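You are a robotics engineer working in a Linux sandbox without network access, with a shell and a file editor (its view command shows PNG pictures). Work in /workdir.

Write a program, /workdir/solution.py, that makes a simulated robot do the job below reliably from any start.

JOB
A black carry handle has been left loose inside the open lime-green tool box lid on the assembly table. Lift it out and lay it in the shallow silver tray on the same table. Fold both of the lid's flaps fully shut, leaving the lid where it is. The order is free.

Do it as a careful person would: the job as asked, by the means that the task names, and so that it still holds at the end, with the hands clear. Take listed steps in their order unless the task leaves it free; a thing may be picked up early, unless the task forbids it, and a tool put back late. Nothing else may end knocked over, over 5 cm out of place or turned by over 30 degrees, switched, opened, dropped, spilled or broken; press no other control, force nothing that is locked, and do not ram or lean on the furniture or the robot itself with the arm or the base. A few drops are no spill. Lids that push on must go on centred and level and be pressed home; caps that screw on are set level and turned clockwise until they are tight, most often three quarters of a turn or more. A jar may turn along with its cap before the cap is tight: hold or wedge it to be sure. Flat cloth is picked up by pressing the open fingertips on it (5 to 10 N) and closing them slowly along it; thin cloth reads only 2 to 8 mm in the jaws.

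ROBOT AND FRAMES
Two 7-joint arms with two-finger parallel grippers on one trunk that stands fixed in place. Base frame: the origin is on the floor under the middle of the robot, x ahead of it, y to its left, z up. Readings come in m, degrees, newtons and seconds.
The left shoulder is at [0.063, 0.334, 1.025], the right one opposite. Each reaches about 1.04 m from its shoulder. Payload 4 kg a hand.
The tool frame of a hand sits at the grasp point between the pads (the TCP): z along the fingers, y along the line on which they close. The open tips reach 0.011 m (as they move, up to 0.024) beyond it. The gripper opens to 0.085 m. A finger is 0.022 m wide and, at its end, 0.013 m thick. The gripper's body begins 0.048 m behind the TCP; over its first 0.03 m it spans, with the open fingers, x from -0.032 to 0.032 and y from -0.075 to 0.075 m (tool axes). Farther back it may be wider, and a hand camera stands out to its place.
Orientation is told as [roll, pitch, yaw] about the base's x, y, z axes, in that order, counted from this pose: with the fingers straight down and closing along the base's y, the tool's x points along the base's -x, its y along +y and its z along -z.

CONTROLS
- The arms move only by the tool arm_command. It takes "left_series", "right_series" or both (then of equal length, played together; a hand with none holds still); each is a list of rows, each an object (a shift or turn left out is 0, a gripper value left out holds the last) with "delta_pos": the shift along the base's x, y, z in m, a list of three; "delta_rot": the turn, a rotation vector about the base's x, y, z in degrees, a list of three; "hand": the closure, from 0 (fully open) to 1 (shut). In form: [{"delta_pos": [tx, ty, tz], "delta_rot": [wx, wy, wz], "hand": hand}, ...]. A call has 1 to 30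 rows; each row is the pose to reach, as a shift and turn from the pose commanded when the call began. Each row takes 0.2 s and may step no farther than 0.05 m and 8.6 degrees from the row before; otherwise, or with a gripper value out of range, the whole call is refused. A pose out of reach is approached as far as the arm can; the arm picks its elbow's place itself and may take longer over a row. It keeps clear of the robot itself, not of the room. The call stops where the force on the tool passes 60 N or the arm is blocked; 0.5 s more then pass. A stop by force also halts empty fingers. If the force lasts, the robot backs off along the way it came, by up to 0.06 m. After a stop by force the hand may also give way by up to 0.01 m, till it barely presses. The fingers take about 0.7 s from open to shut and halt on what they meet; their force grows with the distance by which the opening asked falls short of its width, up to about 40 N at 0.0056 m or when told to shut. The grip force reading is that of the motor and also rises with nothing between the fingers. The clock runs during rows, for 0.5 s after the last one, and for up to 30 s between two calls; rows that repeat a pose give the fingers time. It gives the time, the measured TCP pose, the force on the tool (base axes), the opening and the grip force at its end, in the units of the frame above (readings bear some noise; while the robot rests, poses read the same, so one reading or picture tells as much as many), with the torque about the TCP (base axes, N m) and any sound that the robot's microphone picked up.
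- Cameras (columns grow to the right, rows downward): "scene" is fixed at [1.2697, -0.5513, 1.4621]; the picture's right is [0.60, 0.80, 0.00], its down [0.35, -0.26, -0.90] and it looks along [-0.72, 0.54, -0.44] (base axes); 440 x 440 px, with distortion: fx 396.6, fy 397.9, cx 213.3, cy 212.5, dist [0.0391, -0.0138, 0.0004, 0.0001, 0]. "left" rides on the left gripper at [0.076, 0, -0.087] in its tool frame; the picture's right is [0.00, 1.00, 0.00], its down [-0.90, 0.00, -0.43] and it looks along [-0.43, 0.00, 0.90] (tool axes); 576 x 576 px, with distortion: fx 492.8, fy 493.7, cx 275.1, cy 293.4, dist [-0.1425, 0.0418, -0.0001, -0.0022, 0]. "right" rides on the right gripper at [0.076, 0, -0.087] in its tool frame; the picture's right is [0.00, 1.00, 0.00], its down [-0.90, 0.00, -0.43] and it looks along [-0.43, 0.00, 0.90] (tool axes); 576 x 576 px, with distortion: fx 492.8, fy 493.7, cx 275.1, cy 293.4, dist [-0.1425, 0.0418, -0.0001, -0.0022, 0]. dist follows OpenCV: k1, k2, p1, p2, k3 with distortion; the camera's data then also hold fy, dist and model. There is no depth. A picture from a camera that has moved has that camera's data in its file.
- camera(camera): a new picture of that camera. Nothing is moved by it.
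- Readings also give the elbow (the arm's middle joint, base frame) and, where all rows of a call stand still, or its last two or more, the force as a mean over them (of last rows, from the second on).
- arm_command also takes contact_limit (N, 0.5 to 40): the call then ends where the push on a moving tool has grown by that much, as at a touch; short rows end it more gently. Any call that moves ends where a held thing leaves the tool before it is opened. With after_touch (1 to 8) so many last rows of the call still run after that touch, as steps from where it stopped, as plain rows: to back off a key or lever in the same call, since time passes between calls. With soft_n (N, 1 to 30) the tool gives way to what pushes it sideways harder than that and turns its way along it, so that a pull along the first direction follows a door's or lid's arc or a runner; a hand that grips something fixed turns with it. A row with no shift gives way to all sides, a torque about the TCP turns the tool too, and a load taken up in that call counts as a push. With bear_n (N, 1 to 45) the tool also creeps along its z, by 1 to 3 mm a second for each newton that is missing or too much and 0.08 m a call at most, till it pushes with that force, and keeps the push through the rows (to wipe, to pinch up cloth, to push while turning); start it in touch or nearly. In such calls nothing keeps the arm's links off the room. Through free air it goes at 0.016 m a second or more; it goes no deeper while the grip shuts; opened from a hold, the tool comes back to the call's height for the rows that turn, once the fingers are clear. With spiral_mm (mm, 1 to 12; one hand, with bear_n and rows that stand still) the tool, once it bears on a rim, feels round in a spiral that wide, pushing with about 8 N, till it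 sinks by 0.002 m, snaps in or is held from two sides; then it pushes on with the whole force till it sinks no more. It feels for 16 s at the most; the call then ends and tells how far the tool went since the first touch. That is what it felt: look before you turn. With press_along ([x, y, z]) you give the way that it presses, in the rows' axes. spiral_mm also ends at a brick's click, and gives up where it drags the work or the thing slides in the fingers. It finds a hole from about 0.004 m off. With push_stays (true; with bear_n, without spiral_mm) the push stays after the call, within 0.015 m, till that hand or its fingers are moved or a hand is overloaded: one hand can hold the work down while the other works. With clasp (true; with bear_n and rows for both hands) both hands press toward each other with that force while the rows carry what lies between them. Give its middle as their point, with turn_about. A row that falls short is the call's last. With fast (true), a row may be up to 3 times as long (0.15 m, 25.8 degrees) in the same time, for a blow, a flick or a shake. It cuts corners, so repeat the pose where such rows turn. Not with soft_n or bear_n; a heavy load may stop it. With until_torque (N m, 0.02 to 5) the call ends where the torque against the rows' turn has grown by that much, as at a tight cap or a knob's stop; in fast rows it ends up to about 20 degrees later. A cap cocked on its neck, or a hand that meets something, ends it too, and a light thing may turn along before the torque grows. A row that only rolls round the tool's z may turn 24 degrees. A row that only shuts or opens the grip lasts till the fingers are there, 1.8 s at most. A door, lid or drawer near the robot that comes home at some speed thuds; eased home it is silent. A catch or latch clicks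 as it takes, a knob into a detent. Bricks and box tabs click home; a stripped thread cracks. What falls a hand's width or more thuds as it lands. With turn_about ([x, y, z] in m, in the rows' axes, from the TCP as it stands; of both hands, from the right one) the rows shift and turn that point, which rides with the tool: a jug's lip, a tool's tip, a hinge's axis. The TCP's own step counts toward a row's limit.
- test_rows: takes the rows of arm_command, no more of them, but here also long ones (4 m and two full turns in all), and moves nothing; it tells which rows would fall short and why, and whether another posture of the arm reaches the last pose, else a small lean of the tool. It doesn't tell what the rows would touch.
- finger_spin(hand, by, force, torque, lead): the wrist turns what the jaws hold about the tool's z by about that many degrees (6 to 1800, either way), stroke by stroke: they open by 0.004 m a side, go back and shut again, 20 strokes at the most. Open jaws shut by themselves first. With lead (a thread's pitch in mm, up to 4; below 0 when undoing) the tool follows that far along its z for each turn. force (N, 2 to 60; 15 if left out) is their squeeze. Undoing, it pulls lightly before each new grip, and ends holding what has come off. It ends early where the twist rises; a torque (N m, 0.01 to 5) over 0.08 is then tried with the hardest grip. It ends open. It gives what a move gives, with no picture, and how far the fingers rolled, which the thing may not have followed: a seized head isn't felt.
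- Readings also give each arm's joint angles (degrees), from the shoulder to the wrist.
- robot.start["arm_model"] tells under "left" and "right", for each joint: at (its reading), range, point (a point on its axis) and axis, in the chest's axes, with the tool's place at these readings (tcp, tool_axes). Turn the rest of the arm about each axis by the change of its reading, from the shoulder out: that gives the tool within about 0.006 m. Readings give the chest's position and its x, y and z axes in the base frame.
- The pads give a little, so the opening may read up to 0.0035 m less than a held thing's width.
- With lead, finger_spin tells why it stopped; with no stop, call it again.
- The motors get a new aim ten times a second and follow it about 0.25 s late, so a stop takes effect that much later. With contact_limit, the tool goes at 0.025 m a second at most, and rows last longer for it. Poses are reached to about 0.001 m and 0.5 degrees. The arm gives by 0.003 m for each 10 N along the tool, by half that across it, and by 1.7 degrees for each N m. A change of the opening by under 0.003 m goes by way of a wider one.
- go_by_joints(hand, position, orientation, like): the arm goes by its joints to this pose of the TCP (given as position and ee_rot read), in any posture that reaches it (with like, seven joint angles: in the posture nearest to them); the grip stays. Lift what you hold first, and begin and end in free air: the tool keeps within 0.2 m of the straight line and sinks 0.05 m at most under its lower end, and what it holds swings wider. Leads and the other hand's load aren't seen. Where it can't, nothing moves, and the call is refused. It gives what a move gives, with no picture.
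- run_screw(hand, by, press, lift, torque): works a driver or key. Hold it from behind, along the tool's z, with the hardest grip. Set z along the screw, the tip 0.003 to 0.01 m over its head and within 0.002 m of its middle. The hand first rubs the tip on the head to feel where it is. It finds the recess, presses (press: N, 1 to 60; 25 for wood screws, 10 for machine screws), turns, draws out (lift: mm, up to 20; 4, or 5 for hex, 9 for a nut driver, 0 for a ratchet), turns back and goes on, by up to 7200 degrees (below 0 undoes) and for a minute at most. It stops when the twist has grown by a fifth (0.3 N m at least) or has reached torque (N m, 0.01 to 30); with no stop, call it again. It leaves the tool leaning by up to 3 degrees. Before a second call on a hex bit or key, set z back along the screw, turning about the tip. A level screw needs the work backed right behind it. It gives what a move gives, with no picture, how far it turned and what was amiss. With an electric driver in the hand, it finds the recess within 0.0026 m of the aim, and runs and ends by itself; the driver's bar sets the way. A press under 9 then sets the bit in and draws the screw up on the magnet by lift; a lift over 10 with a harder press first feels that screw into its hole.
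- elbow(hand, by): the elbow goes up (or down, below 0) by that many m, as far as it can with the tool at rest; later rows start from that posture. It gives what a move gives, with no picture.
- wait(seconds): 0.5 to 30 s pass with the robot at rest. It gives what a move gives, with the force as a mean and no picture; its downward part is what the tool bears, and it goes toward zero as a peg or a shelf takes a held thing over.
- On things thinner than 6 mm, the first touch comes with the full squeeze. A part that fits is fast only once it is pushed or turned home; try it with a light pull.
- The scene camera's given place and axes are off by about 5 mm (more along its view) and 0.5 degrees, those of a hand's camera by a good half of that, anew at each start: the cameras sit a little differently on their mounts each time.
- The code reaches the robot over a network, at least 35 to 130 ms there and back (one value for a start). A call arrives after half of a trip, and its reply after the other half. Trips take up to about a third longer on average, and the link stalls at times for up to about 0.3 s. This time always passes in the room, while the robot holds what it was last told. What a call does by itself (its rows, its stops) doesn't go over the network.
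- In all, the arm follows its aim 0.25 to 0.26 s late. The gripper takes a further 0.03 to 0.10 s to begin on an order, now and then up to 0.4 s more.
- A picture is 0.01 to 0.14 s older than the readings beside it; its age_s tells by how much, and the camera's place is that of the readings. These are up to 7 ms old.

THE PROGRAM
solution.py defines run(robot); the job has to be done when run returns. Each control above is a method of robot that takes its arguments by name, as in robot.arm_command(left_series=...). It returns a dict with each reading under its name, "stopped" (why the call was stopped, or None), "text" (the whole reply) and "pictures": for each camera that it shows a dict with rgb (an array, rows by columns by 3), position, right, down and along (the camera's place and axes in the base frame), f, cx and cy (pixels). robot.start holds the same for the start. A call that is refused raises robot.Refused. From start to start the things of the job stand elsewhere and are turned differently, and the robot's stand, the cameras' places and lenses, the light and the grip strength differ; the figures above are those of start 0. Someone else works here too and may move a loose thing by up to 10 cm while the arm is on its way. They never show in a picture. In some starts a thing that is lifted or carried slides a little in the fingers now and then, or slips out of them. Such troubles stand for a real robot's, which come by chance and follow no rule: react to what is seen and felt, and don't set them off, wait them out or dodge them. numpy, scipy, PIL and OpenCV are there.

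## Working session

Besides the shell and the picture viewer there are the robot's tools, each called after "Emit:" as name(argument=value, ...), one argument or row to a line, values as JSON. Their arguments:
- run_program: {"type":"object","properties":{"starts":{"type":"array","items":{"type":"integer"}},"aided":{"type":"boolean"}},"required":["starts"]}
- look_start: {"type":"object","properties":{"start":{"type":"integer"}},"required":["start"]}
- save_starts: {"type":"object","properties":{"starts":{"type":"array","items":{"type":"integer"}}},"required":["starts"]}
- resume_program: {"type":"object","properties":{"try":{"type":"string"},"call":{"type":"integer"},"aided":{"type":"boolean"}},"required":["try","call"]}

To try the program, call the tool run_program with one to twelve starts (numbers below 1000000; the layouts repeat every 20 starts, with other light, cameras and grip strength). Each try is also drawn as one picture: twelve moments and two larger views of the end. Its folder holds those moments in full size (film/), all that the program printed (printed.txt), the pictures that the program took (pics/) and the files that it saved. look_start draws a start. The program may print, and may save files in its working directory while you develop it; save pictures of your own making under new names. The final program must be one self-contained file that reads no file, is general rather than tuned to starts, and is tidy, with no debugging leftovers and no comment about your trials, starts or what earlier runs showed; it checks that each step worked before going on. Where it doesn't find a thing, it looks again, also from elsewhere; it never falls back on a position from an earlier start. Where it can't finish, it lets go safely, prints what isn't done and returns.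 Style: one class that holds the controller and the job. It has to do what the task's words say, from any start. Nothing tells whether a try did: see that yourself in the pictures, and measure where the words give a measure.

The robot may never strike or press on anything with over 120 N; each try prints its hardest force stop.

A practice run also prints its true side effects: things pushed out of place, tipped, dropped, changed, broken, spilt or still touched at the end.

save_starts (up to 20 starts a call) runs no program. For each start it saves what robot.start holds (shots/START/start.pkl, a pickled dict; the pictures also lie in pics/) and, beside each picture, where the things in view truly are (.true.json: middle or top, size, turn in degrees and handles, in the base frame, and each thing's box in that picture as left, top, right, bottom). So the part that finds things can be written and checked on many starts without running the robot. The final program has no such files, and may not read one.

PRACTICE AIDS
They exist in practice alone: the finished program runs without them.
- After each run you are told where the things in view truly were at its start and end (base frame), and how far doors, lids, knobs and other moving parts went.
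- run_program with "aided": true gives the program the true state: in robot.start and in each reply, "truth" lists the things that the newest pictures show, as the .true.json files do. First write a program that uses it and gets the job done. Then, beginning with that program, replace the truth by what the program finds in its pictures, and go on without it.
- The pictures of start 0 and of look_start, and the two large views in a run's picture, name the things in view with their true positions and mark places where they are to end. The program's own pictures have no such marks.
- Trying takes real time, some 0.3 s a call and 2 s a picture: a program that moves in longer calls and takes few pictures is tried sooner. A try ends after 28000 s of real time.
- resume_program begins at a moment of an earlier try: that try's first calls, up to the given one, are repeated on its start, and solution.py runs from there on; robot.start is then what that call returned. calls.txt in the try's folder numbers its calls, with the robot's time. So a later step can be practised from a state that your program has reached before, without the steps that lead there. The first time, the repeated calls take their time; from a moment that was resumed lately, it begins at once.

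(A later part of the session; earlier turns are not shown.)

```bash
cd /workdir && wc -l dev/job.py && sed -n 1,420p dev/job.py
```

```text
953 dev/job.py
"""Lay the carry handle from the tool box lid in the tray, then fold the lid's flaps shut.

The lid, the handle and the tray are found by fitting their outlines to pictures of the hand
cameras. Grasps and paths are chosen for their clearance from a box model of the work station,
which is anchored to the lid. What one hand cannot bring to the tray, it lays on the table for
the other. Lengths are in metres, angles in degrees, and poses are 4 x 4 matrices.
"""
import itertools

import cv2
import numpy as np
from scipy.optimize import minimize
from scipy.spatial.transform import Rotation

X, Y, Z = np.eye(3)

# The robot.
FINGERS_DOWN = np.diag([-1.0, 1.0, -1.0])
CAMERA_OUTWARD = np.diag([1.0, -1.0, -1.0])
LOOKING_DOWN = np.transpose([-Y, -X, -Z])
SHOULDERS = {'left': (0.063, 0.334, 1.025), 'right': (0.063, -0.334, 1.025)}
UPPER_ARM, FOREARM, WRIST = 0.42, 0.314, 0.3095
ELBOW_UP = [0, 15, 0, 70, 0, 80, 0]
PARKING = {'left': (0.45, 0.42, 1.27, 0, -25, 0), 'right': (0.47, -0.30, 1.27, 0, -30, 0)}
FULL_OPEN = 0.085
PAD_PROFILE = [(0.011, -0.0265), (0.011, 0.006), (0.0103, 0.0085), (0.0085, 0.0103), (0.006, 0.011)]
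PADS = [np.array([(sign * x, side * y, z) for x, z in PAD_PROFILE for sign in (-1, 1) for y in (0.0427, 0.0495)])
        for side in (-1, 1)]
FOCAL, IMAGE_SIZE = 480.0, 640

# The station, as boxes (x0, x1, y0, y1, z0, z1) in a frame on the floor under the lid's middle.
TABLE_TOP = 0.85
HINGE_Y, HINGE_Z, TAB_RADIUS, SHUT_FLAP_TOP = 0.124, 0.986, 0.101, 0.992
LID_BOXES = [
    (-0.209, 0.209, -0.125, 0.125, 0.940, 0.949),  # floor
    (-0.209, 0.209, -0.034, 0.034, 0.940, 0.955),  # floor of the middle channel
    (-0.209, -0.183, -0.125, 0.125, 0.945, 0.989), (0.183, 0.209, -0.125, 0.125, 0.945, 0.989),  # end rims
]
LID_BOXES_EITHER_SIDE = [
    (-0.183, 0.183, 0.118, 0.130, 0.945, 0.986),  # side wall
    (-0.183, 0.183, 0.031, 0.034, 0.945, 0.981),  # divider
    (0.057, 0.061, 0.034, 0.118, 0.945, 0.974),  # cross wall
    (-0.096, -0.076, 0.014, 0.031, 0.945, 0.966), (0.076, 0.096, 0.014, 0.031, 0.945, 0.966),  # clips
]
FLAP_BOXES = [(-0.18, 0.18, 0, 0.09, -0.002, 0.007), (-0.021, 0.021, 0.08, TAB_RADIUS, 0, 0.007)]
STATION_BOXES = [
    (-0.45, 0.295, -0.314, 1.40, 0.75, TABLE_TOP),
    (-0.29, 0.29, -0.20, 0.197, 0.85, 0.878),  # fixture's base plate
    (-0.227, 0.227, -0.148, 0.148, 0.878, 0.945),  # nest
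    (-0.011, 0.24, 0.194, 0.278, 0.85, 0.882), (0.04, 0.065, 0.255, 0.43, 0.87, 0.96),  # sensor bracket
    (0.215, 0.245, 0.155, 0.185, 0.878, 1.015),  # sensor post
    (-0.395, -0.36, 0.28, 0.325, 0.85, 0.895), (-0.345, -0.315, 0.32, 0.37, 0.85, 0.90),  # fittings
    (-0.352, -0.243, 0.366, 0.542, 0.85, 1.03), (0.14, 0.25, 0.41, 0.584, 0.85, 1.03),  # near press: columns
    (-0.243, 0.14, 0.406, 0.502, 0.995, 1.03), (-0.137, 0.094, 0.44, 0.558, 0.995, 1.03),  # beam
    (-0.12, 0.08, 0.44, 0.55, 0.85, 0.995), (-0.065, 0.02, 0.45, 0.535, 1.03, 1.135),  # ram, cylinder
    (-0.125, 0.085, 0.475, 0.505, 1.03, 1.116), (-0.05, 0.02, 0.39, 0.45, 1.03, 1.12),  # guides, valves
    (-0.36, -0.25, 0.93, 1.10, 0.85, 1.03), (0.13, 0.25, 0.93, 1.10, 0.85, 1.03),  # far press: columns
    (-0.25, 0.13, 0.955, 1.05, 0.995, 1.03), (-0.137, 0.111, 0.892, 1.01, 0.995, 1.03),  # beam
    (-0.12, 0.09, 0.90, 1.01, 0.90, 0.995), (-0.05, 0.035, 0.915, 1.00, 1.03, 1.135),  # ram, cylinder
    (-0.115, 0.10, 0.94, 0.97, 1.03, 1.116),  # guides
]
STATION_BOXES_EITHER_SIDE = [
    (-0.265, 0.16, 0.163, 0.185, 0.972, 0.998), (-0.275, -0.26, 0.09, 0.20, 0.91, 1.02),  # closing rod, its disc
    (-0.39, -0.283, 0.04, 0.205, 0.85, 0.975), (-0.39, -0.283, 0.205, 0.235, 0.85, 0.93),  # its drive
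    (0.15, 0.175, 0.165, 0.205, 0.878, 1.015),  # sensor post
]
LID_PLAY = 0.012
HANDOVER_SPOTS = list(itertools.product((-0.16, -0.19, -0.13), (0.31, 0.295, 0.325)))
TRAY_SEARCH = [(-0.15, 0.745), (-0.30, 0.75), (0.02, 0.74), (-0.20, 0.95), (-0.20, 0.32)]
HANDLE_SEARCH = [(-0.06, 0.07), (-0.16, 0.28), (-0.15, 0.74), (-0.06, -0.07), (0.10, 0.07), (-0.05, 0.22),
                 (-0.30, 0.20), (0.10, 0.32), (-0.22, 0.48), (-0.32, 0.66), (0.05, 0.70), (-0.06, -0.22)]

# The tray.
TRAY_HALF, TRAY_FLOOR, TRAY_RIM = (0.112, 0.057), 0.854, 0.866

# The handle: x along the bar, z from the feet to the bar.
BAR_SECTION = [(0.0117, 0.007), (0.0117, 0.0166), (0.009, 0.0193), (0.009, 0.0042)]
LEG_PROFILE = [(0.0617, 0.005), (0.073, -0.021), (0.090, -0.021), (0.0937, -0.0173), (0.084, 0.0114), (0.075, 0.0163)]
HANDLE_PARTS = (
    [np.array([(x, side * y, z) for x in (-0.0707, 0.0707) for side in (-1, 1) for y, z in BAR_SECTION])]
    + [np.array([(end * x, y, z) for x, z in LEG_PROFILE for y in (-0.0105, 0.0105)]) for end in (-1, 1)])
HANDLE_BOXES = [(-0.084, 0.084, -0.0132, 0.0132, 0.005, 0.021),
                (-0.094, -0.066, -0.0135, 0.0135, -0.021, 0.012), (0.066, 0.094, -0.0135, 0.0135, -0.021, 0.012)]
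HANDLE_POINTS = np.array([point for box in HANDLE_BOXES for point in itertools.product(box[:2], box[2:4], box[4:])])
# Places to grip it: middle, lengthwise direction, half section (along y, across y), cost.
GRIP_SITES = [((0, 0, 0.0135), X, (0.0132, 0.0075), 0)] + [site for end in (-1, 1) for site in (
    ((end * 0.03, 0, 0.0135), X, (0.0132, 0.0075), 1.5),
    ((end * 0.079, 0, -0.011), (end * 0.375, 0, -0.927), (0.0105, 0.0105), 5),
    ((end * 0.081, 0, -0.011), X, (0.0135, 0.01), 7))]
STANDOFF = 0.05


def frame(position=(0, 0, 0), axes=np.eye(3)):
    position, axes = np.asarray(position, float), np.asarray(axes, float)
    result = np.zeros(np.broadcast_shapes(position.shape[:-1], axes.shape[:-2]) + (4, 4))
    result[..., :3, :3], result[..., :3, 3], result[..., 3, 3] = axes, position, 1
    return result


def turn(axis, degrees=1.0):
    vector = np.asarray(axis, float) * np.radians(degrees)[..., None]
    return Rotation.from_rotvec(vector.reshape(-1, 3)).as_matrix().reshape(vector.shape + (3,))


def placed(pose, points):
    return np.asarray(points, float) @ pose[..., :3, :3].swapaxes(-1, -2) + pose[..., None, :3, 3]


def unit(vectors):
    return vectors / np.maximum(np.linalg.norm(vectors, axis=-1, keepdims=True), 1e-9)


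def angle_between(a, b):
    return np.degrees(np.arccos(np.clip((unit(a) * unit(b)).sum(axis=-1), -1, 1)))


def grid(*ranges):
    """Every combination of the given values, one flat array for each."""
    return [values.ravel() for values in np.meshgrid(*ranges, indexing='ij')]


def coordinates(tool):
    """A tool pose as position, yaw, pitch and roll. Lines in these never pass the wrist's stop."""
    return np.r_[tool[:3, 3], Rotation.from_matrix(tool[:3, :3] @ CAMERA_OUTWARD).as_euler('zyx', degrees=True)]


def tool_at(values):
    values = np.asarray(values, float)
    return frame(values[..., :3], Rotation.from_euler('zyx', values[..., 3:], degrees=True).as_matrix() @ CAMERA_OUTWARD)


def line_through(points, step):
    """Evenly spaced coordinates along the given ones, and the length; a degree counts as 5 mm."""
    points = np.array(points, float)
    moves = np.diff(points, axis=0)
    along = np.r_[0, np.cumsum(np.maximum(np.linalg.norm(moves[:, :3], axis=1), 0.005 * np.abs(moves[:, 3:]).sum(axis=1)))]
    stations = np.linspace(0, along[-1], int(along[-1] / step) + 2)
    return np.transpose([np.interp(stations, along, column) for column in points.T]), along[-1]


def corners(box):
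    return np.array(list(itertools.product(box[0:2], box[2:4], box[4:6])), float)


def mirrored(boxes):
    return list(boxes) + [(x0, x1, -y1, -y0, z0, z1) for x0, x1, y0, y1, z0, z1 in boxes]


def solids(pose, boxes):
    """Boxes given in the frame of a pose, as their own middle poses and half sizes."""
    boxes = np.asarray(boxes, float)
    poses = pose[..., None, :, :] @ frame((boxes[..., 1::2] + boxes[..., 0::2]) / 2)
    return poses, np.broadcast_to((boxes[..., 1::2] - boxes[..., 0::2]) / 2, poses.shape[:-2] + (3,))


def joined(groups):
    return np.concatenate([g[0] for g in groups], axis=-3), np.concatenate([g[1] for g in groups], axis=-2)


def least_gap(moving, fixed, far):
    """For each set of moving solids its distance from the fixed ones (by separating axes), up to far."""
    (poses, halves), (fixed_poses, fixed_halves) = moving, fixed
    gaps = np.full(len(poses), far)
    for fixed_pose, fixed_half in zip(fixed_poses, fixed_halves):
        middles = (poses[..., :3, 3] - fixed_pose[:3, 3]) @ fixed_pose[:3, :3]
        rough = np.linalg.norm(np.maximum(np.abs(middles) - fixed_half, 0), axis=-1) - np.linalg.norm(halves, axis=-1)
        near = np.nonzero(rough < far)
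        own = poses[near][:, :3, :3].swapaxes(1, 2) @ fixed_pose[:3, :3]
        crossed = np.cross(own[:, :, None], np.eye(3)).reshape(-1, 9, 3)
        axes = unit(np.concatenate([own, np.broadcast_to(np.eye(3), own.shape), crossed + 1e-6], axis=1))
        apart = (np.abs(axes @ middles[near][..., None]) - np.abs(axes @ own.swapaxes(1, 2)) @ halves[near][..., None])
        np.minimum.at(gaps, near[0], (apart[..., 0] - np.abs(axes) @ fixed_half).max(axis=1))
    return gaps


def cheapest(costs, extra_cost, batch):
    """Index and total of the cheapest candidate. The dear, never negative extra cost is worked out only as needed."""
    best, total, order = None, np.inf, np.argsort(costs)
    for start in range(0, len(order), batch):
        chosen = order[start:start + batch]
        chosen = chosen[costs[chosen] < total]
        if not len(chosen):
            break
        totals = costs[chosen] + extra_cost(chosen)
        if totals.min() < total:
            best, total = chosen[np.argmin(totals)], totals.min()
    return best, total


def tightness(gaps, wanted):
    """The cost of a gap that is narrower than wanted; without a gap it is infinite."""
    return np.where(gaps > 0, 8 * np.maximum(1 - gaps / wanted, 0) ** 2, np.inf)


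def fingertip(width):
    """How far the fingertips reach beyond the TCP at an opening."""
    return np.sqrt(0.05715 ** 2 - (np.asarray(width) / 2 - 0.0049) ** 2) - 0.032


def gripper_boxes(width):
    """The hand in its tool frame: fingers, knuckles and links first, then body, camera and wrist."""
    half = np.asarray(width, float) / 2
    knuckle = np.interp(2 * half, [0, 0.028, 0.04, 0.07, 0.085], [-0.0025, -0.0085, -0.0126, -0.0265, -0.039])
    boxes = mirrored([(-0.011, 0.011, half, half + 0.0135, -0.04, fingertip(width)),
                      (-0.014, 0.014, half + 0.026, half + 0.032, knuckle - 0.02, knuckle),
                      (-0.014, 0.014, half + 0.026, half + 0.0375, knuckle - 0.02, knuckle - 0.006)])
    boxes += [(-0.0195, 0.0195, -half - 0.028, half + 0.028, -0.08, np.minimum(-0.019, knuckle - 0.006)),
              (-0.055, 0.055, -0.058, 0.058, -0.17, -0.079), (0.04, 0.10, -0.035, 0.035, -0.125, -0.068),
              (-0.065, 0.065, -0.065, 0.065, -0.38, -0.17)]
    return np.stack([np.stack(np.broadcast_arrays(half, *box)[1:], axis=-1) for box in boxes], axis=-2)


def strain(hand, tools):
    """How far poses lie beyond the arm's comfortable reach, bend and twist; below zero within them."""
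    fingers = tools[..., :3, 2]
    wrist = tools[..., :3, 3] - WRIST * fingers - SHOULDERS[hand]
    span, outward = np.linalg.norm(wrist, axis=-1, keepdims=True), unit(wrist)
    to_elbow = (UPPER_ARM ** 2 - FOREARM ** 2 + span ** 2) / (2 * span)
    rise = np.sqrt(np.maximum(UPPER_ARM ** 2 - to_elbow ** 2, 0))
    forearm = wrist - to_elbow * outward - rise * unit(Z - outward * outward[..., 2:])
    across = forearm - fingers * (forearm * fingers).sum(axis=-1, keepdims=True)
    return np.max([(span[..., 0] - 0.712) / 0.1, (0.3 - span[..., 0]) / 0.1, (angle_between(forearm, fingers) - 111) / 50,
                   (angle_between(across, tools[..., :3, 0]) - 135) / 50, (angle_between(fingers, -Z) - 58) / 50,
                   (angle_between(tools[..., :3, 0] * (1, 1, 0), X) - 150) / 50], axis=0)


def strain_cost(hand, tools):
    strains = strain(hand, tools)
    return np.where(strains > 0, np.inf, 5 * np.maximum(strains + 0.15, 0))


def flap_frame(side, angle):
    """The frame of a flap: x along its hinge, y toward its tab, z out of its outer face."""
    return frame((0, side * HINGE_Y, HINGE_Z), turn(X, -side * angle) @ np.diag([-side, -side, 1]))


def lid_parts(values):
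    """The lid as convex parts, from its x, y, yaw and the angles of its left and right flap."""
    parts = [corners((-0.2075, 0.2075, -0.125, 0.125, 0.95, 0.988))]
    for side, angle in ((1, values[3]), (-1, values[4])):
        profile = ((-0.176, 0), (0.176, 0), (0.176, 0.088), (-0.155, 0.088), (-0.176, 0.067))
        plate = [(-side * x, y, z) for x, y in profile for z in (-0.002, 0.0055)]
        parts += [placed(flap_frame(side, angle), part) for part in (plate, corners((-0.02, 0.02, 0.08, 0.099, 0.002, 0.006)))]
    return [placed(frame((values[0], values[1], 0), turn(Z, values[2])), part) for part in parts]


def resting(spots, roll, pitch=0.0):
    """Poses of the handle that touch the given poses of a floor, rolled about the bar and tilted."""
    axes = turn(Y, pitch) @ turn(X, roll)
    return spots @ frame(-(axes[..., 2, :] @ HANDLE_POINTS.T).min(axis=-1)[..., None] * Z, axes)


def project(view, points):
    local = (np.asarray(points) - view['camera'][:3, 3]) @ view['camera'][:3, :3]
    return FOCAL * local[..., :2] / np.maximum(local[..., 2:], 0.01) + IMAGE_SIZE / 2


def on_plane(view, pixel, height):
    ray = view['camera'][:3, :3] @ np.r_[(np.asarray(pixel) - IMAGE_SIZE / 2) / FOCAL, 1]
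    return view['camera'][:3, 3] + ray * (height - view['camera'][2, 3]) / ray[2]


def sample(image, pixels):
    pixels = np.asarray(pixels, np.float32)
    if not pixels.size:
        return np.zeros(pixels.shape[:-1], np.float32)
    return cv2.remap(image, pixels[..., 0], pixels[..., 1], cv2.INTER_LINEAR)


def silhouette(view, parts):
    mask = np.zeros((IMAGE_SIZE, IMAGE_SIZE), np.uint8)
    for part in parts:
        cv2.fillConvexPoly(mask, cv2.convexHull(np.int32(project(view, part) * 16)), 1, shift=4)
    return mask.astype(np.float32)


def hidden(eyes, points, screens):
    """Whether the lines of sight to the points pass through one of the solids."""
    poses, halves = screens
    eyes, points = np.broadcast_arrays(eyes, points + 0.006 * unit(eyes - points))
    start, end = (placed(np.linalg.inv(poses), p) for p in (eyes, points))
    with np.errstate(divide='ignore', invalid='ignore'):
        low, high = np.sort([(sign * halves[:, None] - start) / (end - start) for sign in (-1, 1)], axis=0)
    return (np.maximum(low.max(axis=-1), 0) < np.minimum(high.min(axis=-1), 1)).any(axis=0)


def outline(view, parts, screens):
    """Visible points on the outline of convex parts, as weights of their vertices, and outward normals."""
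    vertices = np.vstack(parts)
    flat, pick = project(view, vertices), np.eye(len(vertices))
    weights, normals, start = [], [], 0
    for part in parts:
        hull = start + cv2.convexHull(np.float32(flat[start:start + len(part)]), returnPoints=False)[:, 0]
        start += len(part)
        for a, b in zip(hull, np.roll(hull, -1)):
            run = flat[b] - flat[a]
            count = min(round(np.hypot(*run) / 4), 150)
            share = (np.arange(count)[:, None] + 0.5) / max(count, 1)
            weights.append(pick[a] * (1 - share) + pick[b] * share)
            normals += [(run[1], -run[0])] * count
    weights, normals = np.vstack(weights), unit(np.reshape(normals, (-1, 2)))
    probes = project(view, weights @ vertices)[:, None] + normals[:, None] * np.array([[-3], [2.5]])
    keep = (sample(silhouette(view, parts), probes)[:, 1] < 0.5) & (sample(view['free'], probes).min(axis=1) > 0.5)
    if screens is not None:
        keep[keep] = ~hidden(view['camera'][:3, 3], weights[keep] @ vertices, screens)
    return weights[keep], normals[keep]


def edge_offsets(image, pixels, normals, reach):
    """How far along each normal the image falls off most steeply, and by how much."""
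    offsets = np.arange(-reach - 2, reach + 3)
    profile = sample(image, pixels[:, None] + normals[:, None] * offsets[:, None])
    drop = profile[:, :-2] - profile[:, 2:]
    best = 1 + np.argmax((drop * np.exp(-0.5 * (offsets[1:-1] / reach) ** 2))[:, 1:-1], axis=1)
    before, peak, after = (drop[np.arange(len(best)), best + k] for k in (-1, 0, 1))
    return offsets[best + 1] + np.clip(0.5 * (after - before) / np.maximum(2 * peak - before - after, 1e-6), -1, 1), peak


def fit_outline(views, feature, shape, guess, spread, reaches, screens=None):
    """Fits shape(values) to the edges of a feature image; gives the values and the share of the outline on edges."""
    guess, spread = np.array(guess, float), np.array(spread, float)
    values = guess.copy()
    for reach in reaches:
        parts = shape(values)
        variants = [np.vstack(parts)] + [np.vstack(shape(values + step)) for step in np.diag(spread / 1000)]
        rows = []
        for view in views:
            weights, normals = outline(view, parts, screens)
            pixels, *nudged = (project(view, weights @ vertices) for vertices in variants)
            slopes = [1000 * ((moved - pixels) * normals).sum(axis=1) for moved in nudged]
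            rows.append(np.transpose([*edge_offsets(view[feature], pixels, normals, reach), *slopes]))
        rows = np.vstack(rows)
        if len(rows) < 25:
            return guess, 0.0
        miss, strength, slope = rows[:, 0], np.clip(rows[:, 1] / 0.2 - 0.5, 0, 1), rows[:, 2:]
        step = np.zeros(len(values))
        for _ in range(4):
            weight = strength / (1 + (4 * (miss - slope @ step) / reach) ** 2) / (2 + reach)
            step = np.linalg.solve(slope.T * weight @ slope + np.eye(len(values)),
                                   slope.T @ (weight * miss) + (guess - values) / spread)
        values += step * spread
    on_edge = np.minimum(2 * strength, 1) * np.exp(-(miss / 2) ** 2)
    leverage = (slope @ np.linalg.inv(slope.T @ slope + 10 * np.eye(len(values))) * slope).sum(axis=1)
    return values, np.average(on_edge, weights=leverage + 0.5 * leverage.mean())


def scan(view, image, height, strips, score, step, yaws):
    """Slides and turns a pattern of strips (x, y, length, width) over a level plane; gives (score, pose), best first.

    score gets each strip's mean of the image, which is NaN where the strip is mostly out of sight.
    """
    middle, count = on_plane(view, (IMAGE_SIZE / 2,) * 2, height), int(0.4 / step)
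    square = np.float32([(0, 0), (2, 0), (2, 2), (0, 2)]) * count
    layers, found = np.dstack([image * view['free'], view['free']]), []
    for yaw in yaws:
        plane = frame(middle, turn(Z, yaw))
        pixels = project(view, placed(plane, np.c_[(square - count) * step, np.zeros(4)]))
        top = cv2.warpPerspective(layers, cv2.getPerspectiveTransform(np.float32(pixels), square), (2 * count,) * 2)
        sums = {size: cv2.blur(top, tuple(int(s / step) | 1 for s in size)) for size in {strip[2:] for strip in strips}}
        means = {size: np.where(s[..., 1] > 0.5, s[..., 0] / (s[..., 1] + 1e-6), np.nan) for size, s in sums.items()}
        scores = np.nan_to_num(score(np.array([np.roll(means[strip[2:]], (-round(strip[1] / step), -round(strip[0] / step)), (0, 1))
                                               for strip in strips])), nan=-1)
        for _ in range(3):
            _, value, _, peak = cv2.minMaxLoc(scores)
            found.append((value, plane @ frame(np.r_[(np.array(peak) - count) * step, 0])))
            cv2.circle(scores, peak, int(0.05 / step), -1, -1)
    return sorted(found, key=lambda item: -item[0])


class ToolBoxJob:
    """The controller of both arms, and the job that it does with them."""

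    def __init__(self, robot):
        self.robot = robot
        self.state = dict(robot.start)
        self.mounts = {hand: np.linalg.inv(self.tool(hand)) @ self.stated_camera(robot.start['pictures'][hand])
                       for hand in PARKING}
        self.lid = self.tray = None
        self.flaps = {1: 90.0, -1: 90.0}
        self.held = {hand: None for hand in PARKING}
        self.failed_grasps = []
        self.undone = ['the handle is not in the tray', 'the left flap is not shut', 'the right flap is not shut']

    # The job

    def run(self):
        try:
            self.get_ready()
            self.find_lid()
            self.find_tray()
            self.move_handle()
            self.undone.remove('the handle is not in the tray')
            for side, name in ((1, 'left'), (-1, 'right')):
                self.shut_flap(side)
                self.undone.remove(f'the {name} flap is not shut')
        except (RuntimeError, self.robot.Refused) as trouble:
            print(f'Stopped: {trouble}.')
        self.withdraw()
        print('Not done: ' + ', '.join(self.undone) + '.' if self.undone else 'Done.')

    def get_ready(self):
        """Brings both arms into an elbow-up posture and calibrates their cameras on the open fingers."""
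        rise = [{'delta_pos': [0, 0, height], 'hand': 0} for height in (0.025, 0.05)]
        self.call('arm_command', left_series=rise, right_series=rise)
        for hand, parking in PARKING.items():
            turned = Rotation.from_matrix(tool_at(parking)[:3, :3] @ FINGERS_DOWN).as_euler('xyz', degrees=True)
            self.call('go_by_joints', hand=hand, position=list(parking[:3]), orientation=turned.tolist(), like=ELBOW_UP)
            self.calibrate(hand, [self.robot.start['pictures'][hand], self.shoot(hand)])

    def move_handle(self):
        """Finds, picks and lays down the handle until it is seen to lie in the tray."""
        expected = placed(self.lid, [HANDLE_SEARCH[0] + (0.97,)])[0]
        for _ in range(14):
            handle = self.find_handle(expected)
            expected = handle[:3, 3]
            if self.near_tray(expected):
                self.find_tray()
                if self.in_tray(handle):
                    return
            plan = self.plan_transfer(handle)
```

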